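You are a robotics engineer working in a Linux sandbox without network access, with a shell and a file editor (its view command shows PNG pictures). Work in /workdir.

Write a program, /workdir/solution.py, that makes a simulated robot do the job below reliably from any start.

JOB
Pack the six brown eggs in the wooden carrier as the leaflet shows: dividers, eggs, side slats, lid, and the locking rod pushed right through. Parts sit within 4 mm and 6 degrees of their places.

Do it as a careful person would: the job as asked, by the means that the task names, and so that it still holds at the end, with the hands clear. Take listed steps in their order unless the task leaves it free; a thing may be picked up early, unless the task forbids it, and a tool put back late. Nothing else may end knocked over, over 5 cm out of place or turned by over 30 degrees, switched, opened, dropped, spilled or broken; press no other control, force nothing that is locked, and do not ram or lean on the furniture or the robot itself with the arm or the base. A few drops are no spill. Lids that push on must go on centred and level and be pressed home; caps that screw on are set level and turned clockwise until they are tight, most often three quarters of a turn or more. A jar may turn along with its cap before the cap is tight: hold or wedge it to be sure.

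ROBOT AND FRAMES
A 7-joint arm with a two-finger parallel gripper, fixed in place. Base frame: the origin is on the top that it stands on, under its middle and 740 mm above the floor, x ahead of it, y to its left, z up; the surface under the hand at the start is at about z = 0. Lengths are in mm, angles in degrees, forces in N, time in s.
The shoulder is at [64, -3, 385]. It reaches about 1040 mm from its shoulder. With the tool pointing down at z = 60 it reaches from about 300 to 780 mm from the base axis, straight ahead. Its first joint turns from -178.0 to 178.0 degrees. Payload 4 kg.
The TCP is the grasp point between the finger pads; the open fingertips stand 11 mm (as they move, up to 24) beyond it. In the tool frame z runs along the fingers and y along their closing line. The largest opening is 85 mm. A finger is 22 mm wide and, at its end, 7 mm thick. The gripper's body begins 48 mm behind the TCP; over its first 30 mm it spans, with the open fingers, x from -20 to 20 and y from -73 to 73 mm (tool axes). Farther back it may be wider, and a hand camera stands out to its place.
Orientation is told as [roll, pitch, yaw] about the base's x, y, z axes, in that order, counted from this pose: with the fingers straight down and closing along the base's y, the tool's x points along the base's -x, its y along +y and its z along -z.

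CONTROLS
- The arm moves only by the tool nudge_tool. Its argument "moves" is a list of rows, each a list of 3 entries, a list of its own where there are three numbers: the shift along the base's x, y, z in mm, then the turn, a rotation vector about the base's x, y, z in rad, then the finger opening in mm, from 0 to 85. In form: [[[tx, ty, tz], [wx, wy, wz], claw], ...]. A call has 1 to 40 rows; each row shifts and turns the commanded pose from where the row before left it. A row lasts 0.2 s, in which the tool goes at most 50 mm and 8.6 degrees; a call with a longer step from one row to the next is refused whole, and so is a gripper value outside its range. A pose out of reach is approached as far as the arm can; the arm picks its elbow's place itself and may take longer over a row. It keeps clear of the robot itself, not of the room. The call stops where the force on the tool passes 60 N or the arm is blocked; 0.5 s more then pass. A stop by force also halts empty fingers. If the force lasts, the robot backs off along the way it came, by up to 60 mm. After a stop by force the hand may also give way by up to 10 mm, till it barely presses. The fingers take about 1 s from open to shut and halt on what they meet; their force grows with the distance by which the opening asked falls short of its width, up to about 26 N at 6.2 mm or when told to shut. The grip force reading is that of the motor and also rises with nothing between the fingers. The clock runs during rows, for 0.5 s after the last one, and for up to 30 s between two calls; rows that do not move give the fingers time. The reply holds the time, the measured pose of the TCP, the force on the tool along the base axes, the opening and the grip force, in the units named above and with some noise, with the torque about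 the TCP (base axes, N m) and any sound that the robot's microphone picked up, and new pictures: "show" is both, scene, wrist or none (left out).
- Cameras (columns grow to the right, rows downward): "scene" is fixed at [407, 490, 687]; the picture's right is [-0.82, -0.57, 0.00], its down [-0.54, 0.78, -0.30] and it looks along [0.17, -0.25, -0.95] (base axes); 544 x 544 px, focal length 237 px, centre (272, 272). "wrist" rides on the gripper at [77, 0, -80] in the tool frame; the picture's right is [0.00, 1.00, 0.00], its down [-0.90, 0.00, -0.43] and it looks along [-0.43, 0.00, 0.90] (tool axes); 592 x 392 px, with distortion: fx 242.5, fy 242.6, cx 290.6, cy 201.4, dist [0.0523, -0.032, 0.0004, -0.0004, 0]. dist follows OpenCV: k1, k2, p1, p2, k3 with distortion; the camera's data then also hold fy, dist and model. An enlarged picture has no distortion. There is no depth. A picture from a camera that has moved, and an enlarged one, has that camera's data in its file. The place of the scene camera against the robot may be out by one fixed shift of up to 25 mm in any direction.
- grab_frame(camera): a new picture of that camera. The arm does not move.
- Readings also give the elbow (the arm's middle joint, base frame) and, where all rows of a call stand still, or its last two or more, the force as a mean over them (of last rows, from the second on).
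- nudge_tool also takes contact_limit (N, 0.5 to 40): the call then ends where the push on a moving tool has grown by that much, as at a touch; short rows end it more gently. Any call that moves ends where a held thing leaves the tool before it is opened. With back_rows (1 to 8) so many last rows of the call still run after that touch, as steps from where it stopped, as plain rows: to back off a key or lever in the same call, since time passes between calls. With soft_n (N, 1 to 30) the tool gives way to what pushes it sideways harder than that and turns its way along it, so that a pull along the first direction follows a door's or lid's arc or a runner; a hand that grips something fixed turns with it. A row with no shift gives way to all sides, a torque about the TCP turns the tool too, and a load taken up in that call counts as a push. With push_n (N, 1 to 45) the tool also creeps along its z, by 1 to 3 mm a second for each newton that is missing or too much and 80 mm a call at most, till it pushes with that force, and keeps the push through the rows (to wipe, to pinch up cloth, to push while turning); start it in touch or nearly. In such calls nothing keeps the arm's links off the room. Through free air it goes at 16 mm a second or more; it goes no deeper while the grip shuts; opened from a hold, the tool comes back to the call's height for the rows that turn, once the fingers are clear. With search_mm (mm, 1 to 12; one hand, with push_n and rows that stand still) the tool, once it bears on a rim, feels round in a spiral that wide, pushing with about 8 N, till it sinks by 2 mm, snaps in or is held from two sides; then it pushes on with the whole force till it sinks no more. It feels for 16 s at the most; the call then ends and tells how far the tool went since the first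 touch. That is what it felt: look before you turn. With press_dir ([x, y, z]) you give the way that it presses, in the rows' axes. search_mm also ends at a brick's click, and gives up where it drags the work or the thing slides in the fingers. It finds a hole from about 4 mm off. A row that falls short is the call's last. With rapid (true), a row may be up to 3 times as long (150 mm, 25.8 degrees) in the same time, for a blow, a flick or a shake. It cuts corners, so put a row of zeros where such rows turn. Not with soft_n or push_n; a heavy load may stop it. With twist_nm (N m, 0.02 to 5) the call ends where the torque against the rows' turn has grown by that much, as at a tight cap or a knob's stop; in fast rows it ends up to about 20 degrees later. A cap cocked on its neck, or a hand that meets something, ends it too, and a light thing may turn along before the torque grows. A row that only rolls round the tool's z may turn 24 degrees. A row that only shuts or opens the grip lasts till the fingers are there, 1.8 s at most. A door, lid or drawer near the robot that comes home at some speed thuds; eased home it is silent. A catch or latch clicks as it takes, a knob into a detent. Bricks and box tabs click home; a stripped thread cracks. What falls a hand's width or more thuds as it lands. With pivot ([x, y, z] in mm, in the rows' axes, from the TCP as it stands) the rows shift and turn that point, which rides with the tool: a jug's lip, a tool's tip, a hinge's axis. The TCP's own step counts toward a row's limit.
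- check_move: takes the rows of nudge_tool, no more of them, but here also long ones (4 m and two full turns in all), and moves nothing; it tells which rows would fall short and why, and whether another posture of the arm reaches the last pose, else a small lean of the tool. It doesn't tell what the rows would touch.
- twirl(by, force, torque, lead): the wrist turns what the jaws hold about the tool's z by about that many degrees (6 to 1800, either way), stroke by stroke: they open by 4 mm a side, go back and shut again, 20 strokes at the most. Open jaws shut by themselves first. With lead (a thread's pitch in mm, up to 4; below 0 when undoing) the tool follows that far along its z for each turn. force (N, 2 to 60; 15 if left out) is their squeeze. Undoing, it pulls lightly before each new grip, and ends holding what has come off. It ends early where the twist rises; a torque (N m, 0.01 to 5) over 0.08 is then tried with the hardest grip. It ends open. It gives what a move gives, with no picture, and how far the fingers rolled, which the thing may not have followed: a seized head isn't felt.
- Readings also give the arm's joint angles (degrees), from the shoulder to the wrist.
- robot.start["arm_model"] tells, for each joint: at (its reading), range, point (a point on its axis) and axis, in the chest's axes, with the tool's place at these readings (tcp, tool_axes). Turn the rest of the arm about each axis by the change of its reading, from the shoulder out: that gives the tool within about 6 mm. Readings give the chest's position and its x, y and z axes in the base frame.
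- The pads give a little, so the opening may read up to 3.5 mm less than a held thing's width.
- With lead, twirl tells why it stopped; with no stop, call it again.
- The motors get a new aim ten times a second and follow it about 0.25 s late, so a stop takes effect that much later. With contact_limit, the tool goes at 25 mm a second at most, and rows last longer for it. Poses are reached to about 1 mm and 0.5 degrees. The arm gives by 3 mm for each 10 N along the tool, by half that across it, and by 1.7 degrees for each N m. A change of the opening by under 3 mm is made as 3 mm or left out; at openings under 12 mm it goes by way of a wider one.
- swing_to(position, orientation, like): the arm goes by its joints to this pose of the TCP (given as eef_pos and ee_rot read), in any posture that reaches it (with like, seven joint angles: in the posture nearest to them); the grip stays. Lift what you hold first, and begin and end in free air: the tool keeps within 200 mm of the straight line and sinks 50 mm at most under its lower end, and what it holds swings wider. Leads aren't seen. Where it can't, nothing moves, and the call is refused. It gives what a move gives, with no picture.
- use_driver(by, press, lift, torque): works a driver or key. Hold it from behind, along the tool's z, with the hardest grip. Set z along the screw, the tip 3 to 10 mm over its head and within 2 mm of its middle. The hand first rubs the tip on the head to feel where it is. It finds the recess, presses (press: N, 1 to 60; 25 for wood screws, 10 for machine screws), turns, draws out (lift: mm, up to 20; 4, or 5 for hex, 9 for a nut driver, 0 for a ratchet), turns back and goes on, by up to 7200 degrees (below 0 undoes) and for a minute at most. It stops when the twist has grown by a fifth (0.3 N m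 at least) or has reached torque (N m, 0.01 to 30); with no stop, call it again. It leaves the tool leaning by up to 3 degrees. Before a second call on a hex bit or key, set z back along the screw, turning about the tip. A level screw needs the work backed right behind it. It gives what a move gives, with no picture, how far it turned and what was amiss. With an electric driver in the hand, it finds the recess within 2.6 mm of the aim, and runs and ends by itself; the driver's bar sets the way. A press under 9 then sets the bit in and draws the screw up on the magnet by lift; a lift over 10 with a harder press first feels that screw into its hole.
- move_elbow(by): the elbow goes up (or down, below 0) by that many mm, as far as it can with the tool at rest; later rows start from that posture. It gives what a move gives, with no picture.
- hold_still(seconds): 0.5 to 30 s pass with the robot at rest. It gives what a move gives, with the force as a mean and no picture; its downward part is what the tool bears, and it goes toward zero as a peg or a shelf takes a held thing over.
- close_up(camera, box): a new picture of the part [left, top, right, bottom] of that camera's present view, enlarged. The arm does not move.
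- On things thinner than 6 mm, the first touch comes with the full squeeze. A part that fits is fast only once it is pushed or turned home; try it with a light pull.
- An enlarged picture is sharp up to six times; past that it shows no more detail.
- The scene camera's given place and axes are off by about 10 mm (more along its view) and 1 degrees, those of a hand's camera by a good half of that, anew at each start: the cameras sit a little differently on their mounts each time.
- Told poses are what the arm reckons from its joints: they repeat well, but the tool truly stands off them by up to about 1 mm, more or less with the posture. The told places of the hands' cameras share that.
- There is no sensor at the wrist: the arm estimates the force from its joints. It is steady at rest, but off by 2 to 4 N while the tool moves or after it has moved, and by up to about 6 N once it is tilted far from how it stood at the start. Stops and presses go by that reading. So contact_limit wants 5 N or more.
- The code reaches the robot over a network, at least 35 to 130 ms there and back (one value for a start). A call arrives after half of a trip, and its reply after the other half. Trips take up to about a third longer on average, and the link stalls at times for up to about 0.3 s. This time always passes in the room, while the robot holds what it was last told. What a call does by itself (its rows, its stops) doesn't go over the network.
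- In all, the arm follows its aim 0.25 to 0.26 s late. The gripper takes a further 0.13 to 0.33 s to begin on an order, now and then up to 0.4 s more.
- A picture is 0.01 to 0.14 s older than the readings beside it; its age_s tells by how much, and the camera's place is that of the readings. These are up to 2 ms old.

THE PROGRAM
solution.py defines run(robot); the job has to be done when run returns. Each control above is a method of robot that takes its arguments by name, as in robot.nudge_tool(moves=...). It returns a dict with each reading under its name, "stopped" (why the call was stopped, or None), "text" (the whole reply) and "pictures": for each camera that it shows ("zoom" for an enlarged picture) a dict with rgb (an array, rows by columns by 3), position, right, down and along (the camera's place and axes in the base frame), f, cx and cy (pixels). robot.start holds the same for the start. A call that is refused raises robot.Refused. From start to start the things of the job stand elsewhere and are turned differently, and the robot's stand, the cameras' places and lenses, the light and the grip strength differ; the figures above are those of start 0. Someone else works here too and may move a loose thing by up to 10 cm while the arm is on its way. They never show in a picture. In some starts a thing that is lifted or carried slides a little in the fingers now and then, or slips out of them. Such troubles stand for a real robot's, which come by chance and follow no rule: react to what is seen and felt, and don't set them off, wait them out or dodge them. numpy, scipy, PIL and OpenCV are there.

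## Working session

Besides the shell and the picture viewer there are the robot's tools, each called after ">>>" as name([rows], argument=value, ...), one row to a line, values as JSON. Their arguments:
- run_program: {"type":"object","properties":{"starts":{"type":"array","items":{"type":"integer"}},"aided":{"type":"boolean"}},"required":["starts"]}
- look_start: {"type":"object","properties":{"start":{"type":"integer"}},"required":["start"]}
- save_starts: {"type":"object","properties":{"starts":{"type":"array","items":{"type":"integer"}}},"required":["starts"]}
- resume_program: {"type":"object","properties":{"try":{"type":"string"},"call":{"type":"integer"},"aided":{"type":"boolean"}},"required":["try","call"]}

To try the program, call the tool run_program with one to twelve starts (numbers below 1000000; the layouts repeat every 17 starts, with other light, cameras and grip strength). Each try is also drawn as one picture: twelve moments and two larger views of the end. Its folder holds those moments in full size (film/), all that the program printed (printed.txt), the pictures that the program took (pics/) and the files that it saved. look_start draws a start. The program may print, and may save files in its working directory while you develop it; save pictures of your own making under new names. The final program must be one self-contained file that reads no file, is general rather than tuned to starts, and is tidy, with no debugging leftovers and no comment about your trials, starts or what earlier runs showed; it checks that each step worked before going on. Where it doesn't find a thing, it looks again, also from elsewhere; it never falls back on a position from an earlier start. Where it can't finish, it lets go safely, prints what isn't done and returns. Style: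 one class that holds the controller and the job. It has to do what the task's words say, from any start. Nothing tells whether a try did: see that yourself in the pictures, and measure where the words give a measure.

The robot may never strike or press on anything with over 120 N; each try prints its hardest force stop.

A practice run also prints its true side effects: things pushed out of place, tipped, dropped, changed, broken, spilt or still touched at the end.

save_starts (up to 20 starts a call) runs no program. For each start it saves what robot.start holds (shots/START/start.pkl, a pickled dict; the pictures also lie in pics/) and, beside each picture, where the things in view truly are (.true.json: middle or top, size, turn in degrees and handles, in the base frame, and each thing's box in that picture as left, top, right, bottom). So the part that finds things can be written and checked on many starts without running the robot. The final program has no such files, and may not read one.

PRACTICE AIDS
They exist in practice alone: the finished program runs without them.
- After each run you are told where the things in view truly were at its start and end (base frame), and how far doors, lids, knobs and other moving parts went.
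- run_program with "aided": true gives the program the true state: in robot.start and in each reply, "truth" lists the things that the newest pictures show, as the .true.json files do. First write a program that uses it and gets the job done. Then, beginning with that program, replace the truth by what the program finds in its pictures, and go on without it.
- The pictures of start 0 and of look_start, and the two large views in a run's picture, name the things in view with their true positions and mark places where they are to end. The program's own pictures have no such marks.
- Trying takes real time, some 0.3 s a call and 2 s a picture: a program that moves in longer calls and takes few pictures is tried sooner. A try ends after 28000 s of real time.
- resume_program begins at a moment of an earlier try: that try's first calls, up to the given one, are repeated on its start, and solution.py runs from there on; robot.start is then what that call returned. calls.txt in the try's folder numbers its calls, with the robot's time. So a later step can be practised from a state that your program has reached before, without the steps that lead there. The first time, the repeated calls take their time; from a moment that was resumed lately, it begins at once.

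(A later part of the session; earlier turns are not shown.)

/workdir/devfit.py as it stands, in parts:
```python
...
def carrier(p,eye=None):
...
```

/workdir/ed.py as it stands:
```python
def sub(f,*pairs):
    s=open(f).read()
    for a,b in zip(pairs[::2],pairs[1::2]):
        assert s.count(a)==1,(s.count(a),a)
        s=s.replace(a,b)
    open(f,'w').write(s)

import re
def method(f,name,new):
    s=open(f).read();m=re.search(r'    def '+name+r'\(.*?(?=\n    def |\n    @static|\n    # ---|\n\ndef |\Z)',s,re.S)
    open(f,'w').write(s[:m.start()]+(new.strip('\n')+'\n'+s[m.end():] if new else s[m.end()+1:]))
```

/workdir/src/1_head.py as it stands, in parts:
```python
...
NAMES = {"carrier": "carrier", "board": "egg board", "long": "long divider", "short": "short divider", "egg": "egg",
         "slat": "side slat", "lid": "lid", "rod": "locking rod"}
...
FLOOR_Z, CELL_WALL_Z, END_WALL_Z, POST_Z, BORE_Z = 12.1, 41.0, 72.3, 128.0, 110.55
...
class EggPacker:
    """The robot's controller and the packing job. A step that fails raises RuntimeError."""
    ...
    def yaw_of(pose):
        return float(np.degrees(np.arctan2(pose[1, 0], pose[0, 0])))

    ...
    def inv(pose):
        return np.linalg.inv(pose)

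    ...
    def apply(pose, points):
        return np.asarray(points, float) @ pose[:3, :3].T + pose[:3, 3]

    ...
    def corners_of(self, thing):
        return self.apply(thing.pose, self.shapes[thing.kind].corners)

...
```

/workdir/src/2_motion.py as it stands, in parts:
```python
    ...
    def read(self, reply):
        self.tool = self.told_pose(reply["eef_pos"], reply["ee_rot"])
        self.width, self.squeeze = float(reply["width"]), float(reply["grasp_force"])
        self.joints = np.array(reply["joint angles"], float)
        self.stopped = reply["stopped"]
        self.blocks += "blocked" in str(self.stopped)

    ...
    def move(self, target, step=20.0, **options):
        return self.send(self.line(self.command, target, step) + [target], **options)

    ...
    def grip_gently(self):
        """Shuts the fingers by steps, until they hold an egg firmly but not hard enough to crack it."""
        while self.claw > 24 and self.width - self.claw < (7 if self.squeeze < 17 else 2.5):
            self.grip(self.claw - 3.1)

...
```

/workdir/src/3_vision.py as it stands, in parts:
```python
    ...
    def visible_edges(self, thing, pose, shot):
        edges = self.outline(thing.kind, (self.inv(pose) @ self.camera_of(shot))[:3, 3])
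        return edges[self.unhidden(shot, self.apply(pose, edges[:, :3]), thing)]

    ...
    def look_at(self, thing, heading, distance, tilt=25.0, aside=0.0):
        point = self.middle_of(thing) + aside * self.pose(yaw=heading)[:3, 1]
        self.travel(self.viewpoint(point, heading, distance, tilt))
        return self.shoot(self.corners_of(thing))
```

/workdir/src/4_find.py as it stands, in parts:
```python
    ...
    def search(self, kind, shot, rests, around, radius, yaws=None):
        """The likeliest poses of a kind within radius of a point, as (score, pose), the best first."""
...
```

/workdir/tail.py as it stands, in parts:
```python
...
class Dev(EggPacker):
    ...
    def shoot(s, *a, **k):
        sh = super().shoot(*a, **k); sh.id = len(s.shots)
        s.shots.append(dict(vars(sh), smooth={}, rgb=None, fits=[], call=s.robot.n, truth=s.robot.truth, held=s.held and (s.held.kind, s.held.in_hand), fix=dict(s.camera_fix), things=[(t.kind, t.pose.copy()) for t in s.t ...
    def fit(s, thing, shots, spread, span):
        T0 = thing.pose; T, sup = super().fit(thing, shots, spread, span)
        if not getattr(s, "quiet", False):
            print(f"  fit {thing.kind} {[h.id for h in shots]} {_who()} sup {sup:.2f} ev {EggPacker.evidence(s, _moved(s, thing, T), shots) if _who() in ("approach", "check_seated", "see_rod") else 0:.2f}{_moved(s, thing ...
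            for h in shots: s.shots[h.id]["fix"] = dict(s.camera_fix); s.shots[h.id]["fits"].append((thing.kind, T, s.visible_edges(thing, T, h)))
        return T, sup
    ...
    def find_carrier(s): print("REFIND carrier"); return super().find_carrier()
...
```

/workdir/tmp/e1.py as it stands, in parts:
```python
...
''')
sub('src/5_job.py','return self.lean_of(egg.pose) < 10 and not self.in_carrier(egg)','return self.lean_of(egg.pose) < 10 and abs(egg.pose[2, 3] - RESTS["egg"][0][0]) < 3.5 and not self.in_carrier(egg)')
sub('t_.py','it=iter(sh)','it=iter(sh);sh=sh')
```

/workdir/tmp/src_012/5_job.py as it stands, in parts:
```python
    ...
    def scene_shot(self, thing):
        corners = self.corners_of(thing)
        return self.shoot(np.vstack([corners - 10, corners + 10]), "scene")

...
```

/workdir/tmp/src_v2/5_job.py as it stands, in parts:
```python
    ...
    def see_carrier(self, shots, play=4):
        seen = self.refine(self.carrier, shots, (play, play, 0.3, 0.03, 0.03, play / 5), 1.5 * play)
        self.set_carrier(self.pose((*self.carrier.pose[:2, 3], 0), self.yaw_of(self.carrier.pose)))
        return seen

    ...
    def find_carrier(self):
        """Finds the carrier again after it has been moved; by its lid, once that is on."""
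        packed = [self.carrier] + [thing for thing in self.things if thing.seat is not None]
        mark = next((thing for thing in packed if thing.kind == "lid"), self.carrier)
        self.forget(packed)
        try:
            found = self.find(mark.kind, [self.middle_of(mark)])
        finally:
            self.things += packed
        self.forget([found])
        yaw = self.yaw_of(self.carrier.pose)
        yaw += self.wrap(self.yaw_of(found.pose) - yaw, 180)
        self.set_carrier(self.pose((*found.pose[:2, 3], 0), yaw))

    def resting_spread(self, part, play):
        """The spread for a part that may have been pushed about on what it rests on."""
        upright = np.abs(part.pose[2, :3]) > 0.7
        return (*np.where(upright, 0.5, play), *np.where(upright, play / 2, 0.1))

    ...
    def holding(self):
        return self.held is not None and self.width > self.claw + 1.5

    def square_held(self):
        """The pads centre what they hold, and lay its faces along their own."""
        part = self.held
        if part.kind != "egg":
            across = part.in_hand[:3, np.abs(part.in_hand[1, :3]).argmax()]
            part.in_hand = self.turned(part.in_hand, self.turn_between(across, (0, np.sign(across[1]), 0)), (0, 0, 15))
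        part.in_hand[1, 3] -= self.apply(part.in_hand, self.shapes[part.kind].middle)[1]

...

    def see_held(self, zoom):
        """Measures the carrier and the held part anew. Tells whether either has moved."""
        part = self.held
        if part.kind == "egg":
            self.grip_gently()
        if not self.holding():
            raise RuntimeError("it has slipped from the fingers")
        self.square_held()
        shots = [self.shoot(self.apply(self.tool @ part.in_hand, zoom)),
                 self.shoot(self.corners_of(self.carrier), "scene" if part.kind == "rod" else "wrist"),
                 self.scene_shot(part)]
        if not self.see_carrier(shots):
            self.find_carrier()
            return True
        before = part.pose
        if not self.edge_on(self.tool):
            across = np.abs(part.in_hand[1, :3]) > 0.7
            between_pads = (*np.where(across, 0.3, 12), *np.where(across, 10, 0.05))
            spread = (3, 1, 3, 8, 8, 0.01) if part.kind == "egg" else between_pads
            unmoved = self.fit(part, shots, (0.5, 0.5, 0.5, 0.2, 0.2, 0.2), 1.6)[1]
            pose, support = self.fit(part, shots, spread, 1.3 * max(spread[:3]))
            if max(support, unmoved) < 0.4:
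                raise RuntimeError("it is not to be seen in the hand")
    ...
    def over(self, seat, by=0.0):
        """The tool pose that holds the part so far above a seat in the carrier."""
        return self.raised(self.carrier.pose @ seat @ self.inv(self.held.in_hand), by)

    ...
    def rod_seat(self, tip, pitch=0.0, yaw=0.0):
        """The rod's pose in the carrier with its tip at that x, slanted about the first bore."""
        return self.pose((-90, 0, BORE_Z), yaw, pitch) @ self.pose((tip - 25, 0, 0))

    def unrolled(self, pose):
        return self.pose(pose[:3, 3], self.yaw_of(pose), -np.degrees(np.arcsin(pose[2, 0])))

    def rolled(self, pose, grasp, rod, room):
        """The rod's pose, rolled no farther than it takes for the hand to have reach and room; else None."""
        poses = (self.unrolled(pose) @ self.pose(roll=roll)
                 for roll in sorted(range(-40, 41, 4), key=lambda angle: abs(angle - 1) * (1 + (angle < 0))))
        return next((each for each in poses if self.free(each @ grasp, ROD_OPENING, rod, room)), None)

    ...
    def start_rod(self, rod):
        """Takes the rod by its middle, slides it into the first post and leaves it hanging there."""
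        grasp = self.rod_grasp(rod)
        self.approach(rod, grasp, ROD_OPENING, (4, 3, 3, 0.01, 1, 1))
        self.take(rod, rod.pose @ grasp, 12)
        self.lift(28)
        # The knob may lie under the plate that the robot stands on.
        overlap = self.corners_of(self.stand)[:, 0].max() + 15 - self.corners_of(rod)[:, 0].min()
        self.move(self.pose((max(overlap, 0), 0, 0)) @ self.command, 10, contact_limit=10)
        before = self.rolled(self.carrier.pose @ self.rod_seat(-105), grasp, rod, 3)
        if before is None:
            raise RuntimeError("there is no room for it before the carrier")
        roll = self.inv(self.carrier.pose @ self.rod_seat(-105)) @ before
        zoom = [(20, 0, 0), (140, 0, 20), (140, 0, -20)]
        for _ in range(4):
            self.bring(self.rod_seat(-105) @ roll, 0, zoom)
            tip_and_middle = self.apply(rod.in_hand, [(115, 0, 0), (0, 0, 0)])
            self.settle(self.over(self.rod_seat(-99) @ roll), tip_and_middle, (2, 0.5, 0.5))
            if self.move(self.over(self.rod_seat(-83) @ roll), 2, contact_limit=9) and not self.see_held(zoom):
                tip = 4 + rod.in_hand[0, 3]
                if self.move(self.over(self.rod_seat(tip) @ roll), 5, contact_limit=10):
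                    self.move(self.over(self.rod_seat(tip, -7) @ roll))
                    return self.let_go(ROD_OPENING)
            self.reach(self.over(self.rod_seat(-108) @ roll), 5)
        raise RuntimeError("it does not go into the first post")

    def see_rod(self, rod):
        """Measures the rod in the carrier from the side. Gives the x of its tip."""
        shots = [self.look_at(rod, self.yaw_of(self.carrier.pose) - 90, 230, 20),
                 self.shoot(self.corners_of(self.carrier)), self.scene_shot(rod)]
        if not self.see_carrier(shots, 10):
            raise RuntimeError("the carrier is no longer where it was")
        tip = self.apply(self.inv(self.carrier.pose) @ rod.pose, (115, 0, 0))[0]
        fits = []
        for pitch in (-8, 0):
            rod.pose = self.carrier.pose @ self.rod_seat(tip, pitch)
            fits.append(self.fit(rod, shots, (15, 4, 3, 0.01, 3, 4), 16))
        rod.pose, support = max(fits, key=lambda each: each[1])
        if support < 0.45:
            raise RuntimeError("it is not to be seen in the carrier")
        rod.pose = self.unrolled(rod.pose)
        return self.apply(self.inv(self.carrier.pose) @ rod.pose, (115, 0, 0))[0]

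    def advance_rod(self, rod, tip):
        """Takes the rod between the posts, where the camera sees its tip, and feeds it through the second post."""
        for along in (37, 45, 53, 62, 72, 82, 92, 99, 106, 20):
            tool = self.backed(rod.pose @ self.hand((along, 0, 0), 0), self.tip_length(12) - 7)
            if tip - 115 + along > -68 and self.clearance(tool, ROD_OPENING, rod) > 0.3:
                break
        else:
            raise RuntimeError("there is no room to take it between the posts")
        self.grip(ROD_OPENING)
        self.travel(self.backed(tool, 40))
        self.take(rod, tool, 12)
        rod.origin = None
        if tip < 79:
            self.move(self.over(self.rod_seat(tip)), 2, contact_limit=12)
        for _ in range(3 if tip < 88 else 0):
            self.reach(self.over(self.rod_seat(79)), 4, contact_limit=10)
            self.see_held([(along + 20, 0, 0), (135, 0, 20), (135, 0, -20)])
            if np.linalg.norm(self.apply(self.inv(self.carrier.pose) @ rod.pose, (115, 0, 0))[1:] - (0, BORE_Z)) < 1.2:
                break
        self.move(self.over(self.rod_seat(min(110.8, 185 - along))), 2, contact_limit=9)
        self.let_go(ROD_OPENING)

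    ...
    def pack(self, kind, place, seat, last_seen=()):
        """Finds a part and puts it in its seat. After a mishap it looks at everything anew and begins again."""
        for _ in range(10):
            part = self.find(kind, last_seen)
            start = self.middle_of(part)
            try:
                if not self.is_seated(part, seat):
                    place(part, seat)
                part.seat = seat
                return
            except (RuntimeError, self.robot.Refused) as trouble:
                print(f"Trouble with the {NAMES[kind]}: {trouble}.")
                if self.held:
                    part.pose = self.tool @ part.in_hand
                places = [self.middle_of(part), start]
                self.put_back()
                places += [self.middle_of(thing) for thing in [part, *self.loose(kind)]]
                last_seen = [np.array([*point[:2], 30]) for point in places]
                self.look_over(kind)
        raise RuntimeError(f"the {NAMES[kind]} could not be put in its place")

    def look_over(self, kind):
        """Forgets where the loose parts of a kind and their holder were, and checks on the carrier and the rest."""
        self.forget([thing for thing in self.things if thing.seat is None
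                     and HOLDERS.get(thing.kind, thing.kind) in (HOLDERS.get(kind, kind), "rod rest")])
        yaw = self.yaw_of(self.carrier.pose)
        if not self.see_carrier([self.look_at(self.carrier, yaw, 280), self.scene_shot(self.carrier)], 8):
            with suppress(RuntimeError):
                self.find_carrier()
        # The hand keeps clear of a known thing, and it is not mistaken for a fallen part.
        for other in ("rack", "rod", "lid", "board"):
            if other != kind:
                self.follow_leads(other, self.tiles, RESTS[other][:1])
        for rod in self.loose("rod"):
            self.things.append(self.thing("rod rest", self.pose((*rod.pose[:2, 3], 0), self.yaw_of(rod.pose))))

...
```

View /workdir/tmp/m1.jpg

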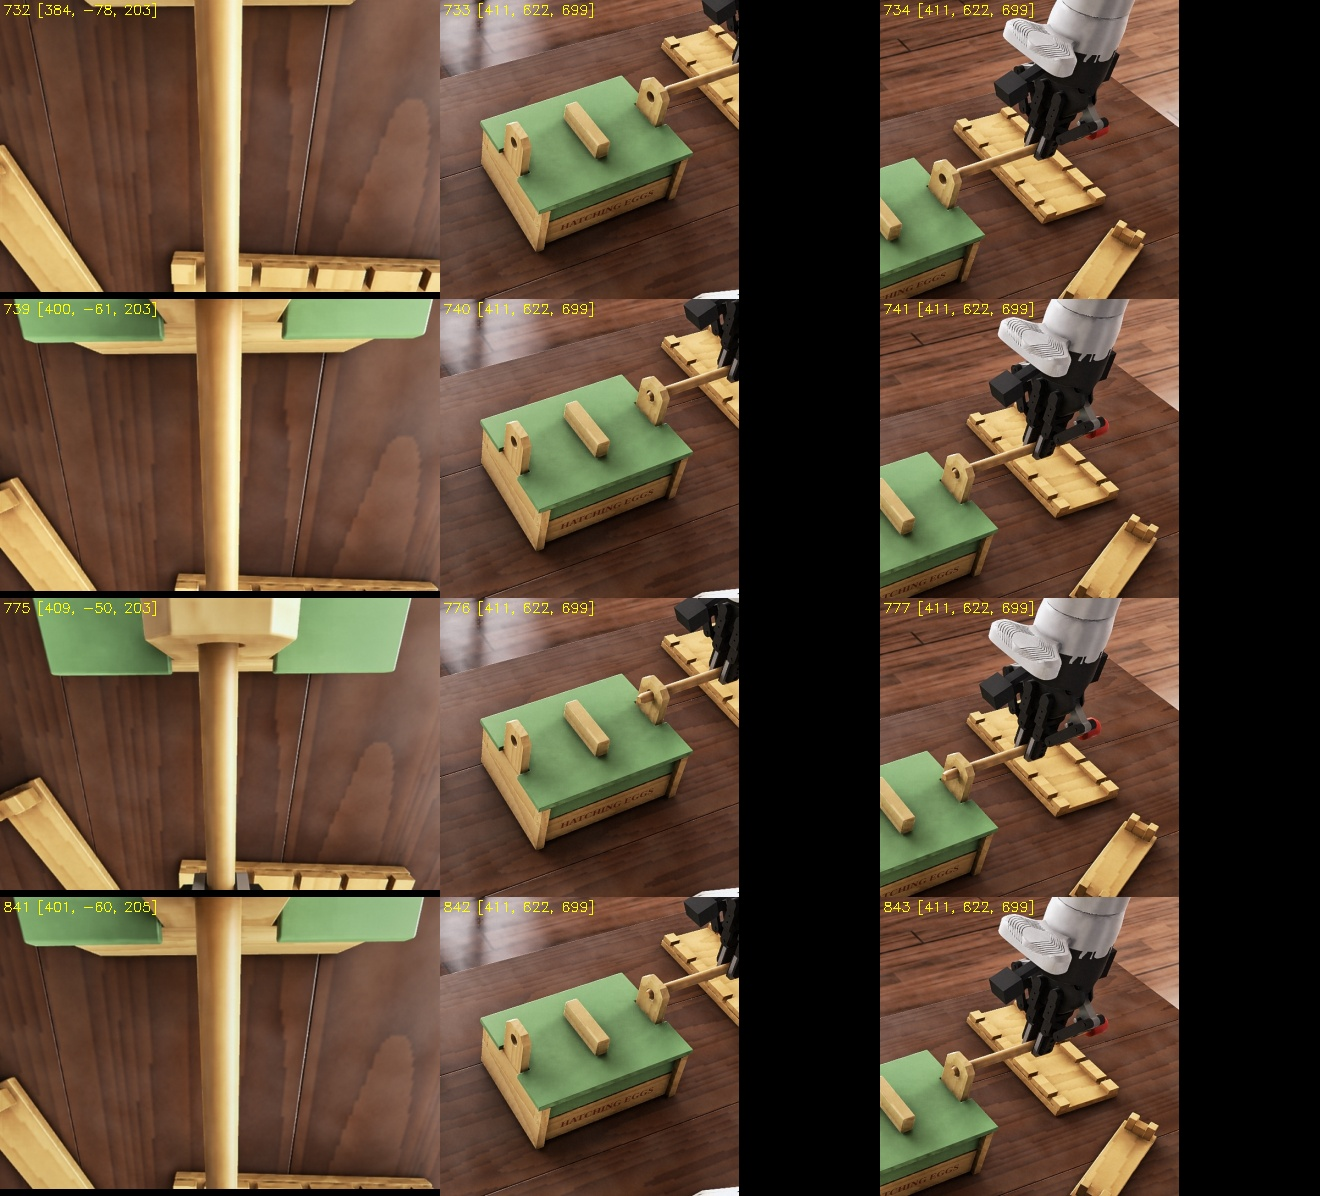

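View /workdir/tmp/m2.jpg

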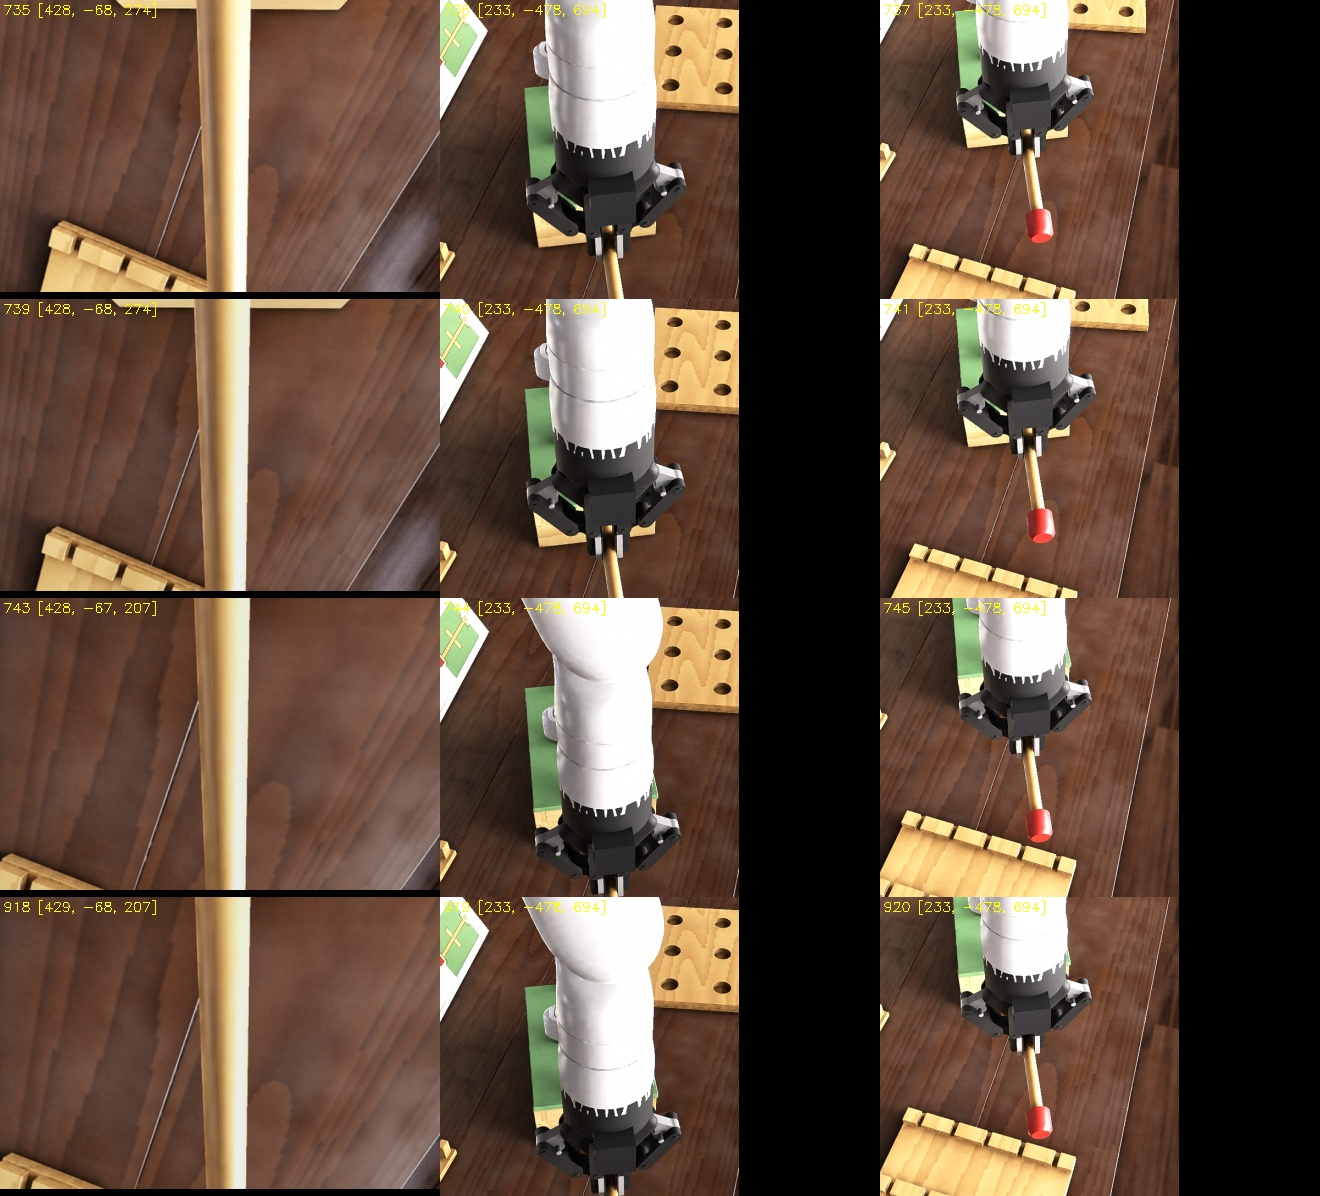

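```bash
cd /workdir; grep -n "def " src/3_vision.py src/1_head.py | sed -n '12,60p' | cut -c1-120; python3 - <<'E'
import re
s="".join(open(f"src/{f}.py").read() for f in("1_head","3_vision"))
for n in ("hand_boxes","unhidden","visible_edges","fit","shoot","scene_shot"):
    print(re.search(r'    def '+n+r'\(.*?(?=\n    def |\n    @static|\n    # ---|\Z)',s,re.S)[0])
E
```

```text
src/3_vision.py:121:    def joined(scans):
src/3_vision.py:125:    def best_trial(scan, spread, span):
src/3_vision.py:132:        def best(trials):
src/3_vision.py:145:    def fit(self, thing, shots, spread, span):
src/3_vision.py:181:    def uncalibrate(self):
src/3_vision.py:186:    def apparent_carrier(self, shot):
src/3_vision.py:197:    def calibrate(self, shots):
src/3_vision.py:208:        def misses(values):
src/3_vision.py:225:    def calibrate_scene(self):
src/3_vision.py:233:    def scene_shot(self, thing, margin=10):
src/3_vision.py:237:    def viewpoint(self, point, heading, distance, tilt=25.0, lowest=0.0):
src/3_vision.py:250:    def look_at(self, thing, heading, distance, tilt=25.0, aside=0.0):
src/1_head.py:79:    def __init__(self, robot):
src/1_head.py:100:    def pose(position=(0, 0, 0), yaw=0.0, pitch=0.0, roll=0.0):
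src/1_head.py:107:    def twist(six):
src/1_head.py:115:    def turn_of(pose):
src/1_head.py:119:    def yaw_of(pose):
src/1_head.py:123:    def lean_of(pose):
src/1_head.py:127:    def inv(pose):
src/1_head.py:131:    def apply(pose, points):
src/1_head.py:135:    def wrap(angle, period=360.0):
src/1_head.py:138:    def difference(self, start, end):
src/1_head.py:143:    def raised(self, pose, by):
src/1_head.py:146:    def backed(self, tool, by):
src/1_head.py:149:    def turned(self, pose, turn, about):
src/1_head.py:154:    def turn_between(first, second):
src/1_head.py:158:    def hand(self, position, heading, tilt=0.0, roll=0.0):
src/1_head.py:167:    def thing(kind, pose):
src/1_head.py:171:    def corners_of(self, thing):
src/1_head.py:174:    def middle_of(self, thing):
src/1_head.py:178:    def mirrored(rows, in_x=True):
src/1_head.py:185:    def box_distance(boxes, points):
src/1_head.py:191:    def behind(boxes, points, eye, margin):
src/1_head.py:200:    def circle(centre, radius, axis, count=20):
src/1_head.py:206:    def box_edges(self, boxes, spacing):
src/1_head.py:221:    def make_shape(self, kind):
src/1_head.py:236:    def limb(height, radius, slope, eye):
src/1_head.py:247:    def rod_outline(self, eye):
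src/1_head.py:259:    def egg_outline(eye, count=72):
src/1_head.py:260:        def surface(unit):
src/1_head.py:277:    def outline(self, kind, eye, most=2000, rim=False):
src/1_head.py:291:    def tip_length(opening):
src/1_head.py:295:    def hand_boxes(self, opening):
src/1_head.py:305:    def gap(self, points, without=None):
src/1_head.py:315:    def clearance(self, tool, opening, without=None):
    def hand_boxes(self, opening):
        half, tip = opening / 2, self.tip_length(opening)
        return self.mirrored([
            (-11, 11, half, half + 7.5, tip - 18, tip), (-11, 11, half, half + 14, tip - 34, tip - 18),
            (-14, 14, half, half + 34, tip - 46, tip - 34), (-20, 20, half, half + 40, -48, tip - 46),
            (-20, 20, -45, 45, -78, -48), (-14, 14, 45, min(65 + half / 3, 74), -78, -48),
            (-38, 38, -38, 38, -170, -78), (-48, 48, -48, 48, -330, -170),
            (-58, -38, -15, 15, -122, -72),
            (65, 100, -13, 13, -109, -74), (38, 85, -46, 46, -170, -138)], in_x=False)

    def unhidden(self, shot, points, without=None):
        """Which points lie in the picture with neither the hand nor another known thing before them."""
        seen = self.in_picture(shot, points)
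        hand = self.hand_boxes(shot.opening)
        solids = [(shot.tool, hand[hand[:, 0, 1] < 60] if shot.camera == "wrist" else hand, 1.5)]
        solids += [(thing.pose, self.shapes[thing.kind].boxes, -0.3) for thing in self.things if thing is not without]
        eye = self.camera_of(shot)[:3, 3]
        for pose, boxes, margin in solids:
            back = self.inv(pose)
            seen[seen] = ~self.behind(boxes, self.apply(back, points[seen]), self.apply(back, eye), margin)
        return seen

    def visible_edges(self, thing, pose, shot):
        edges = self.outline(thing.kind, (self.inv(pose) @ self.camera_of(shot))[:3, 3])
        return edges[self.unhidden(shot, self.apply(pose, edges[:, :3]), thing)]

    def fit(self, thing, shots, spread, span):
        """Fits a thing's edges to the pictures, starting from its present pose.

        spread tells how far it may be off along and about its own axes, and span how far (mm) an
        edge may be from its place. Gives the pose and the share of the edges that were found.
        """
        pose, spread = thing.pose, np.array(spread, float)
        stages = [(span * 0.55 ** k, True) for k in range(8) if span * 0.55 ** k > 1.6]
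        support = 0.0
        for stage, (reach, coarse) in enumerate(stages + [(1.6, False), (1.0, False), (0.7, False)]):
            if stage <= len(stages):
                edges = [(self.visible_edges(thing, pose, shot), shot) for shot in shots]
            scans = [self.scan_edges(thing.kind, rows, pose, shot, reach) for rows, shot in edges if len(rows) > 5]
            if not scans:
                return thing.pose, 0.0
            scan = self.joined(scans)
            if coarse:
                pose = pose @ self.twist(self.best_trial(scan, spread * 0.6 ** stage, reach))
                continue
            offset, weight, fall = self.nearest_edges(scan)
            offset -= self.bloom * fall
            noise = np.hypot(0.35, 0.2 * reach * scan.scale)
            # The thickness and each picture's place are left a little free, so that they do not bend the pose.
            slopes = np.hstack([scan.slopes, block_diag(*[each.normal * each.scale[:, None] for each in scans])])
            freedom = np.array([*spread, 0.2, *np.repeat([0.05] + [0.3] * (len(scans) - 1), 2)])
            gone, change = np.zeros((2, len(freedom)))
            gone[:6] = self.difference(thing.pose, pose)
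            for slack in (3, 2, 1.5, 1, 1):
                miss = (offset - slopes @ change) / noise
                trust = (0.15 * weight ** 2 / noise ** 2 / (1 + (miss / slack) ** 2))[:, None] * slopes
                change = np.linalg.solve(trust.T @ slopes + np.diag(freedom ** -2),
                                         trust.T @ offset - gone / freedom ** 2)
            pose = pose @ self.twist(change[:6])
            support = float(np.mean((np.abs(miss) < 2.2) & (weight > 0.25)))
        return pose, support

    def shoot(self, points=None, camera="wrist"):
        """A picture, enlarged as far as it still shows these points."""
        view = self.views[camera]
        size = np.array(view["rgb"].shape[1::-1], float)
        middle, half = size / 2, size / 2
        told = self.tool @ self.mount if camera == "wrist" else self.told_camera(view)
        if points is not None:
            local = self.apply(self.inv(told @ self.camera_fix[camera]), points)
            pixels = view["f"] * local[:, :2] / np.maximum(local[:, 2:], 10) + (view["cx"], view["cy"])
            low, high = np.clip(pixels.min(0) - 12, 0, size), np.clip(pixels.max(0) + 12, 0, size)
            half = size / 2 * np.clip(((high - low) / size).max(), 1 / 6, 1)
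            middle = np.clip((low + high) / 2, half, size - half)
        box = [int(round(value)) for value in (*(middle - half), *(middle + half))]
        picture = self.robot.close_up(camera=camera, box=box)["pictures"]["zoom"]
        if self.held:
            self.held.pose = self.tool @ self.held.in_hand
        return SimpleNamespace(camera=camera, rgb=np.asarray(picture["rgb"]), f=picture["f"], smooth={},
                               centre=np.array([picture["cx"], picture["cy"]]) - 0.5,
                               told=told, tool=self.tool, opening=self.width)

    def scene_shot(self, thing, margin=10):
        corners = self.corners_of(thing)
        return self.shoot(np.vstack([corners - margin, corners + margin]), "scene")
```

```bash
cd /workdir && python3 - <<'E'
from ed import *
f="src/5_job.py"
sub(f,'''    def resting_spread(self''','''    def check_carrier(self):
        """Looks whether the carrier still stands where it did, and else finds it again."""
        shots = [self.look_at(self.carrier, self.yaw_of(self.carrier.pose), 280), self.scene_shot(self.carrier)]
        if not self.see_carrier(shots, 8):
            self.find_carrier()

    def resting_spread(self''',
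'''        yaw = self.yaw_of(self.carrier.pose)
        if not self.see_carrier([self.look_at(self.carrier, yaw, 280), self.scene_shot(self.carrier)], 8):
            with suppress(RuntimeError):
                self.find_carrier()
''','''        with suppress(RuntimeError):
            self.check_carrier()
''',
'''    def see_held(self, zoom):
        """Measures the carrier and the held part anew. Tells whether either has moved."""
        part = self.held
        if part.kind == "egg":
            self.grip_gently()
        if not self.holding():
            raise RuntimeError("it has slipped from the fingers")
        self.square_held()
        shots = [self.shoot(self.apply(self.tool @ part.in_hand, zoom)),
                 self.shoot(self.corners_of(self.carrier), "scene" if part.kind == "rod" else "wrist"),
                 self.scene_shot(part)]
        if not self.see_carrier(shots):
            self.find_carrier()
            return True
''','''    def held_shots(self, zoom):
        """Pictures of the held part and the carrier, and whether they show that the carrier is gone from its place."""
        part = self.held
        if not self.holding():
            raise RuntimeError("it has slipped from the fingers")
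        self.square_held()
        shots = [self.shoot(self.apply(self.tool @ part.in_hand, zoom)),
                 self.shoot(self.corners_of(self.carrier), "scene" if part.kind == "rod" else "wrist"),
                 self.scene_shot(part)]
        # The hand that holds the rod stands before the carrier, and may hide it.
        views = [shot for shot in shots
                 if part.kind != "rod" or len(self.visible_edges(self.carrier, self.carrier.pose, shot)) > 60]
        return shots, bool(views) and not self.see_carrier(views)

    def see_held(self, zoom):
        """Measures the carrier and the held part anew. Tells whether either has moved."""
        part = self.held
        if part.kind == "egg":
            self.grip_gently()
        shots, carrier_gone = self.held_shots(zoom)
        if carrier_gone and part.kind != "rod":
            self.find_carrier()
            return True
''',
'''        before = self.rolled(self.carrier.pose @ self.rod_seat(-105), grasp, rod, 3)
        if before is None:
            raise RuntimeError("there is no room for it before the carrier")
        roll = self.inv(self.carrier.pose @ self.rod_seat(-105)) @ before
        zoom = [(20, 0, 0), (140, 0, 20), (140, 0, -20)]
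        for _ in range(4):
''','''        zoom = [(20, 0, 0), (140, 0, 20), (140, 0, -20)]
        for _ in range(4):
            self.check_carrier()
            before = self.rolled(self.carrier.pose @ self.rod_seat(-105), grasp, rod, 3)
            if before is None:
                raise RuntimeError("there is no room for it before the carrier")
            roll = self.inv(self.carrier.pose @ self.rod_seat(-105)) @ before
''',
'''            if self.move(self.over(self.rod_seat(-83) @ roll), 2, contact_limit=9) and not self.see_held(zoom):
''','''            if all(self.feed_rod(rod, self.rod_seat(tip) @ roll, zoom) for tip in (-83, -60)):
''',
'''    def see_rod(self, rod):''','''    def feed_rod(self, rod, seat, zoom):
        """Moves the rod on. Tells whether its tip is in the bore, with neither carrier nor rod having given way."""
        if not self.move(self.over(seat), 2, contact_limit=9):
            return False
        shots, carrier_gone = self.held_shots(zoom)
        pose = self.fit(rod, shots, (12, 0.5, 1, 0.01, 1, 0.3), 15)[0]
        return not carrier_gone and self.tip_of(pose)[0] > -91

    def see_rod(self, rod):''',
'''    def unrolled(self, pose):''','''    def tip_of(self, pose):
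        """Where in the carrier the tip of a rod at that pose is."""
        return self.apply(self.inv(self.carrier.pose) @ pose, (115, 0, 0))

    def unrolled(self, pose):''',
'''        tip = self.apply(self.inv(self.carrier.pose) @ rod.pose, (115, 0, 0))[0]
        fits = []
''','''        tip, fits = self.tip_of(rod.pose)[0], []
''',
'''        return self.apply(self.inv(self.carrier.pose) @ rod.pose, (115, 0, 0))[0]
''','''        return self.tip_of(rod.pose)[0]
''',
'''np.linalg.norm(self.apply(self.inv(self.carrier.pose) @ rod.pose, (115, 0, 0))[1:] - (0, BORE_Z))''','''np.linalg.norm(self.tip_of(rod.pose)[1:] - (0, BORE_Z))''',
'''                print(f"Trouble with the {NAMES[kind]}: {trouble}.")
''','''                print(f"Trouble with the {NAMES[kind]}: {trouble}.")
                if self.blocks > 1:
                    raise RuntimeError("something unknown is in the way of the arm") from trouble
''')
E
cat > var.py <<'E'
KINDS = ("slat", "lid", "rod")
ORACLE = False
SEED = 0
LOW = False
DROPS = {}
def _h(s, zoom):
    shots, gone = EggPacker.held_shots(s, zoom)
    if s.held.kind == "rod":
        s.quiet = True
        print("VIEWS tip", s.tip_of(s.held.pose).round(1), [(len(s.visible_edges(s.carrier, s.carrier.pose, h)), round(s.fit(s.carrier, [h], (4, 4, .3, .03, .03, .8), 6)[1], 2)) for h in shots], gone); s.quiet = False
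    return shots, gone
Dev.held_shots = _h
E
./mk.sh tail.py var.py
```

```text
(no output)
```

>>> run_program(starts=[112,115,109,119], aided=true)

```text
start 112: the program ran to its end; ended at 588 s after 294 calls; force stops 0; side effects: none; picture: runs/031_start112/film.png
truly, at the start (base frame, mm): egg carrier middle [488.0, 32.0, 64.0], turned 47.0 degrees; long divider middle [332.0, -226.0, 24.0], turned 44.0 degrees; short divider middle [388.0, -283.0, 24.0], turned 44.0 degrees; side slat middle [304.0, -197.0, 26.0], turned 44.0 degrees; short divider middle [360.0, -254.0, 24.0], turned 44.0 degrees; side slat middle [276.0, -169.0, 26.0], turned 44.0 degrees; brown egg middle [692.0, 107.0, 37.0], turned 45.0 degrees; brown egg middle [745.0, 160.0, 37.0], turned 45.0 degrees; brown egg middle [798.0, 212.0, 37.0], turned 45.0 degrees; brown egg middle [745.0, 53.0, 37.0], turned 45.0 degrees; brown egg middle [798.0, 106.0, 37.0], turned 45.0 degrees; brown egg middle [851.0, 159.0, 37.0], turned 45.0 degrees; carrier lid middle [685.0, 340.0, 15.0], turned 53.0 degrees; locking rod middle [227.0, -60.0, 28.0], turned -21.0 degrees; slotted board middle [332.0, -226.0, 9.0], turned 44.0 degrees
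truly, at the end (base frame, mm): egg carrier middle [489.0, 32.0, 64.0], turned 47.0 degrees; long divider middle [332.0, -226.0, 24.0], turned 44.0 degrees; short divider middle [388.0, -283.0, 24.0], turned 44.0 degrees; short divider middle [360.0, -254.0, 24.0], turned 44.0 degrees; side slat middle [445.0, 73.0, 56.0], turned 48.0 degrees; brown egg middle [692.0, 107.0, 37.0], turned 45.0 degrees; brown egg middle [745.0, 160.0, 37.0], turned 45.0 degrees; brown egg middle [798.0, 212.0, 37.0], turned 45.0 degrees; brown egg middle [745.0, 53.0, 37.0], turned 45.0 degrees; brown egg middle [798.0, 106.0, 37.0], turned 45.0 degrees; brown egg middle [851.0, 159.0, 37.0], turned 45.0 degrees; carrier lid middle [489.0, 31.0, 87.0], turned 47.0 degrees; locking rod middle [486.0, 28.0, 109.0], turned 137.0 degrees; carrier leaflet middle [386.0, 352.0, 133.0], turned 50.0 degrees; rod rest middle [226.0, -61.0, 15.0], turned 69.0 degrees; slotted board middle [332.0, -226.0, 9.0], turned 44.0 degrees

start 115: the program ran to its end; ended at 571 s after 299 calls; force stops 0; side effects: none; picture: runs/031_start115/film.png
truly, at the start (base frame, mm): egg carrier middle [487.0, 75.0, 64.0], turned 68.0 degrees; long divider middle [300.0, -199.0, 24.0], turned 43.0 degrees; short divider middle [354.0, -258.0, 24.0], turned 43.0 degrees; side slat middle [273.0, -169.0, 26.0], turned 43.0 degrees; short divider middle [327.0, -228.0, 24.0], turned 43.0 degrees; side slat middle [246.0, -140.0, 26.0], turned 43.0 degrees; brown egg middle [665.0, 166.0, 37.0], turned 55.0 degrees; brown egg middle [708.0, 227.0, 37.0], turned 55.0 degrees; brown egg middle [752.0, 288.0, 37.0], turned 55.0 degrees; brown egg middle [726.0, 123.0, 37.0], turned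 55.0 degrees; brown egg middle [770.0, 184.0, 37.0], turned 55.0 degrees; brown egg middle [813.0, 245.0, 37.0], turned 55.0 degrees; carrier lid middle [604.0, 343.0, 15.0], turned 42.0 degrees; locking rod middle [225.0, 14.0, 28.0], turned -48.0 degrees; carrier leaflet middle [281.0, 326.0, 133.0], turned 48.0 degrees
truly, at the end (base frame, mm): egg carrier middle [486.0, 73.0, 64.0], turned 68.0 degrees; long divider middle [300.0, -199.0, 24.0], turned 43.0 degrees; short divider middle [354.0, -258.0, 24.0], turned 43.0 degrees; short divider middle [327.0, -228.0, 24.0], turned 43.0 degrees; brown egg middle [665.0, 166.0, 37.0], turned 55.0 degrees; brown egg middle [708.0, 227.0, 37.0], turned 55.0 degrees; brown egg middle [752.0, 288.0, 37.0], turned 55.0 degrees; brown egg middle [726.0, 123.0, 37.0], turned 55.0 degrees; brown egg middle [770.0, 184.0, 37.0], turned 55.0 degrees; brown egg middle [813.0, 245.0, 37.0], turned 55.0 degrees; carrier lid middle [487.0, 73.0, 87.0], turned 68.0 degrees; locking rod middle [485.0, 68.0, 109.0], turned 158.0 degrees; carrier leaflet middle [281.0, 326.0, 133.0], turned 48.0 degrees; rod rest middle [224.0, 14.0, 15.0], turned 42.0 degrees; egg board middle [739.0, 205.0, 7.0], turned 55.0 degrees; slotted board middle [300.0, -199.0, 9.0], turned 43.0 degrees

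start 109: the program ran to its end; ended at 560 s after 288 calls; force stops 0; side effects: none; picture: runs/031_start109/film.png
truly, at the start (base frame, mm): egg carrier middle [493.0, 37.0, 64.0], turned 73.0 degrees; long divider middle [341.0, -186.0, 24.0], turned 50.0 degrees; short divider middle [402.0, -237.0, 24.0], turned 50.0 degrees; side slat middle [310.0, -160.0, 26.0], turned 50.0 degrees; short divider middle [372.0, -211.0, 24.0], turned 50.0 degrees; side slat middle [279.0, -134.0, 26.0], turned 50.0 degrees; brown egg middle [655.0, 153.0, 37.0], turned 50.0 degrees; brown egg middle [703.0, 210.0, 37.0], turned 50.0 degrees; brown egg middle [751.0, 268.0, 37.0], turned 50.0 degrees; brown egg middle [713.0, 105.0, 37.0], turned 50.0 degrees; brown egg middle [761.0, 163.0, 37.0], turned 50.0 degrees; brown egg middle [808.0, 221.0, 37.0], turned 50.0 degrees; carrier lid middle [622.0, 341.0, 15.0], turned 43.0 degrees; locking rod middle [165.0, -91.0, 28.0], turned -44.0 degrees; egg board middle [731.0, 186.0, 7.0], turned 50.0 degrees; carrier leaflet middle [297.0, 287.0, 133.0], turned 45.0 degrees
truly, at the end (base frame, mm): egg carrier middle [492.0, 37.0, 64.0], turned 73.0 degrees; long divider middle [341.0, -185.0, 24.0], turned 50.0 degrees; short divider middle [402.0, -237.0, 24.0], turned 50.0 degrees; short divider middle [372.0, -211.0, 24.0], turned 50.0 degrees; brown egg middle [655.0, 153.0, 37.0], turned 50.0 degrees; brown egg middle [703.0, 210.0, 37.0], turned 50.0 degrees; brown egg middle [751.0, 268.0, 37.0], turned 50.0 degrees; brown egg middle [713.0, 105.0, 37.0], turned 50.0 degrees; brown egg middle [761.0, 163.0, 37.0], turned 50.0 degrees; brown egg middle [808.0, 221.0, 37.0], turned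 50.0 degrees; carrier lid middle [493.0, 38.0, 87.0], turned 73.0 degrees; locking rod middle [491.0, 33.0, 109.0], turned 163.0 degrees; carrier leaflet middle [297.0, 287.0, 133.0], turned 45.0 degrees; slotted board middle [341.0, -185.0, 9.0], turned 50.0 degrees; egg board middle [731.0, 186.0, 7.0], turned 50.0 degrees; rod rest middle [164.0, -92.0, 15.0], turned 46.0 degrees

start 119: the program ran to its end; ended at 591 s after 296 calls; force stops 0; side effects: none; picture: runs/031_start119/film.png
truly, at the start (base frame, mm): egg carrier middle [544.0, 83.0, 64.0], turned 24.0 degrees; long divider middle [366.0, -116.0, 24.0], turned 66.0 degrees; short divider middle [439.0, -148.0, 24.0], turned 66.0 degrees; side slat middle [329.0, -99.0, 26.0], turned 66.0 degrees; short divider middle [403.0, -132.0, 24.0], turned 66.0 degrees; side slat middle [293.0, -83.0, 26.0], turned 66.0 degrees; brown egg middle [672.0, 210.0, 37.0], turned 47.0 degrees; brown egg middle [723.0, 265.0, 37.0], turned 47.0 degrees; brown egg middle [774.0, 320.0, 37.0], turned 47.0 degrees; brown egg middle [726.0, 159.0, 37.0], turned 47.0 degrees; brown egg middle [778.0, 214.0, 37.0], turned 47.0 degrees; brown egg middle [829.0, 269.0, 37.0], turned 47.0 degrees; carrier lid middle [623.0, 415.0, 15.0], turned 21.0 degrees; locking rod middle [292.0, 64.0, 28.0], turned -44.0 degrees; carrier leaflet middle [278.0, 243.0, 133.0], turned 45.0 degrees
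truly, at the end (base frame, mm): egg carrier middle [545.0, 82.0, 64.0], turned 24.0 degrees; long divider middle [366.0, -116.0, 24.0], turned 66.0 degrees; short divider middle [439.0, -148.0, 24.0], turned 66.0 degrees; short divider middle [403.0, -132.0, 24.0], turned 66.0 degrees; side slat middle [520.0, 136.0, 56.0], turned 24.0 degrees; brown egg middle [672.0, 210.0, 37.0], turned 47.0 degrees; brown egg middle [723.0, 265.0, 37.0], turned 47.0 degrees; brown egg middle [774.0, 320.0, 37.0], turned 47.0 degrees; brown egg middle [726.0, 159.0, 37.0], turned 47.0 degrees; brown egg middle [778.0, 214.0, 37.0], turned 47.0 degrees; brown egg middle [829.0, 269.0, 37.0], turned 47.0 degrees; carrier lid middle [545.0, 82.0, 87.0], turned 24.0 degrees; locking rod middle [540.0, 81.0, 109.0], turned 114.0 degrees; carrier leaflet middle [278.0, 243.0, 133.0], turned 45.0 degrees; rod rest middle [291.0, 64.0, 15.0], turned 46.0 degrees; egg board middle [750.0, 239.0, 7.0], turned 47.0 degrees
```

```bash
cd /workdir; python3 ev.py 031 600; for s in 112 115 109 119; do echo == $s; grep -E "VIEWS|feed_rod" runs/031_start$s/printed.txt | sed 's/->.*//' | cut -c1-130; done; grep -h " #" runs/031*/printed.txt | python3 -c "
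import sys,re
q=[eval(re.search(r'q(\[.*?\])',l)[1]) for l in sys.stdin]
import numpy as np; q=np.array(q); print(q.min(0),q.max(0))"
```

```text
031_start109/printed.txt +slat114 +slat152 +lid198 VIEWS tip [-104.6   -0.6  180.6] [(66, 0.9), (185, 0.8), (12 VIEWS tip [-104.7   -0.8  178. ] [(61, 0.92), (184, 0.79), ( VIEWS tip [-104.3    0.2  110.1] [(44, 1.0), (165, 0.79), (7 VIEWS tip [-82.7  -0.3 110.4] [(83, 0.72), (147, 0.78), (83, VIEWS tip [-59.4   0.1 110. ] [(28, 0.93), (151, 0.84), (111 VIEWS tip [ 78.9   0.5 110.3] [(95, 0.58), (239, 0.85), (239 +rod287 DONE
031_start112/printed.txt +slat119 +slat161 +lid207 VIEWS tip [-104.9    0.5  180.9] [(50, 1.0), (393, 0.84), (1 VIEWS tip [-105.4   -0.1  110.5] [(15, 1.0), (393, 0.84), (1 VIEWS tip [-83.2  -0.4 109.7] [(58, 1.0), (381, 0.84), (174, VIEWS tip [-60.1   0.  110.2] [(78, 0.49), (376, 0.85), (178 VIEWS tip [ 79.1   0.1 110.9] [(32, 0.83), (367, 0.84), (367 +rod293 DONE
031_start115/printed.txt +slat118 +slat160 +lid204 VIEWS tip [-105.7    0.6  180.5] [(32, 1.0), (18, 1.0), (18, VIEWS tip [-105.8   -0.5  177.4] [(32, 1.0), (17, 1.0), (17, VIEWS tip [-105.5    0.6  111.1] [(0, 0.0), (9, 1.0), (6, 1. VIEWS tip [-83.   -0.4 110.3] [(47, 1.0), (3, 0.0), (0, 0.0) VIEWS tip [-59.8   0.1 110.2] [(87, 0.59), (17, 1.0), (17, 1 VIEWS tip [ 78.4   0.2 110.2] [(67, 0.32), (157, 0.81), (157 VIEWS tip [ 78.8  -0.5 111.7] [(63, 0.33), (154, 0.82), (154 VIEWS tip [ 77.4   0.2 112.3] [(65, 0.27), (152, 0.83), (152 +rod298 DONE
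031_start119/printed.txt +slat126 +slat166 +lid209 VIEWS tip [-104.7    0.4  180.6] [(44, 1.0), (350, 0.81), (4 VIEWS tip [-105.3    0.8  110.6] [(0, 0.0), (350, 0.81), (99 VIEWS tip [-82.8   0.9 110.8] [(53, 1.0), (334, 0.8), (122,  VIEWS tip [-60.7   0.5 110.6] [(63, 0.5), (330, 0.8), (130,  VIEWS tip [ 79.4   0.4 110.7] [(78, 0.51), (331, 0.8), (331, +rod295 DONE
== 112
VIEWS tip [-104.9    0.5  180.9] [(50, 1.0), (393, 0.84), (100, 0.78)] False
VIEWS tip [-105.4   -0.1  110.5] [(15, 1.0), (393, 0.84), (178, 0.85)] False
VIEWS tip [-83.2  -0.4 109.7] [(58, 1.0), (381, 0.84), (174, 0.85)] False
  fit rod [77, 78, 79] feed_rod sup 0.96 ev 0.00 d[ 0.83  0.35 -0.12  0.18 -0.27 -0.  ] 
VIEWS tip [-60.1   0.  110.2] [(78, 0.49), (376, 0.85), (178, 0.86)] False
  fit rod [80, 81, 82] feed_rod sup 0.97 ev 0.00 d[ 1.11  0.39 -0.27  0.15 -0.16 -0.  ] 
VIEWS tip [ 79.1   0.1 110.9] [(32, 0.83), (367, 0.84), (367, 0.84)] False
== 115
VIEWS tip [-105.7    0.6  180.5] [(32, 1.0), (18, 1.0), (18, 1.0)] False
VIEWS tip [-105.8   -0.5  177.4] [(32, 1.0), (17, 1.0), (17, 1.0)] False
VIEWS tip [-105.5    0.6  111.1] [(0, 0.0), (9, 1.0), (6, 1.0)] False
VIEWS tip [-83.   -0.4 110.3] [(47, 1.0), (3, 0.0), (0, 0.0)] False
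  fit rod [80, 81, 82] feed_rod sup 0.98 ev 0.00 d[ 0.28  0.32 -0.23  0.    0.29  0.  ] 
VIEWS tip [-59.8   0.1 110.2] [(87, 0.59), (17, 1.0), (17, 1.0)] False
  fit rod [83, 84, 85] feed_rod sup 0.95 ev 0.00 d[ 0.66  0.28 -0.2   0.04  0.35  0.  ] 
VIEWS tip [ 78.4   0.2 110.2] [(67, 0.32), (157, 0.81), (157, 0.82)] False
VIEWS tip [ 78.8  -0.5 111.7] [(63, 0.33), (154, 0.82), (154, 0.83)] False
VIEWS tip [ 77.4   0.2 112.3] [(65, 0.27), (152, 0.83), (152, 0.83)] False
== 109
VIEWS tip [-104.6   -0.6  180.6] [(66, 0.9), (185, 0.8), (121, 0.92)] False
VIEWS tip [-104.7   -0.8  178. ] [(61, 0.92), (184, 0.79), (118, 0.87)] False
VIEWS tip [-104.3    0.2  110.1] [(44, 1.0), (165, 0.79), (73, 0.89)] False
VIEWS tip [-82.7  -0.3 110.4] [(83, 0.72), (147, 0.78), (83, 0.83)] False
  fit rod [80, 81, 82] feed_rod sup 0.98 ev 0.00 d[ 0.16 -0.01 -0.31 -0.02  0.05 -0.  ] 
VIEWS tip [-59.4   0.1 110. ] [(28, 0.93), (151, 0.84), (111, 0.92)] False
  fit rod [83, 84, 85] feed_rod sup 0.97 ev 0.00 d[ 0.28  0.01 -0.31 -0.08  0.16 -0.  ] 
VIEWS tip [ 78.9   0.5 110.3] [(95, 0.58), (239, 0.85), (239, 0.87)] False
== 119
VIEWS tip [-104.7    0.4  180.6] [(44, 1.0), (350, 0.81), (48, 0.67)] False
VIEWS tip [-105.3    0.8  110.6] [(0, 0.0), (350, 0.81), (99, 0.78)] False
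VIEWS tip [-82.8   0.9 110.8] [(53, 1.0), (334, 0.8), (122, 0.84)] False
  fit rod [77, 78, 79] feed_rod sup 0.87 ev 0.00 d[-2.08 -0.52 -0.89  0.52 -0.67 -0.  ] 
VIEWS tip [-60.7   0.5 110.6] [(63, 0.5), (330, 0.8), (130, 0.85)] False
  fit rod [80, 81, 82] feed_rod sup 0.91 ev 0.00 d[-0.25 -0.15 -0.08  0.09 -0.07 -0.  ] 
VIEWS tip [ 79.4   0.4 110.7] [(78, 0.51), (331, 0.8), (331, 0.83)] False
[ -60   -1  -54   22  -63   -9 -139] [ 72  81  21 143  78  95 142]
```

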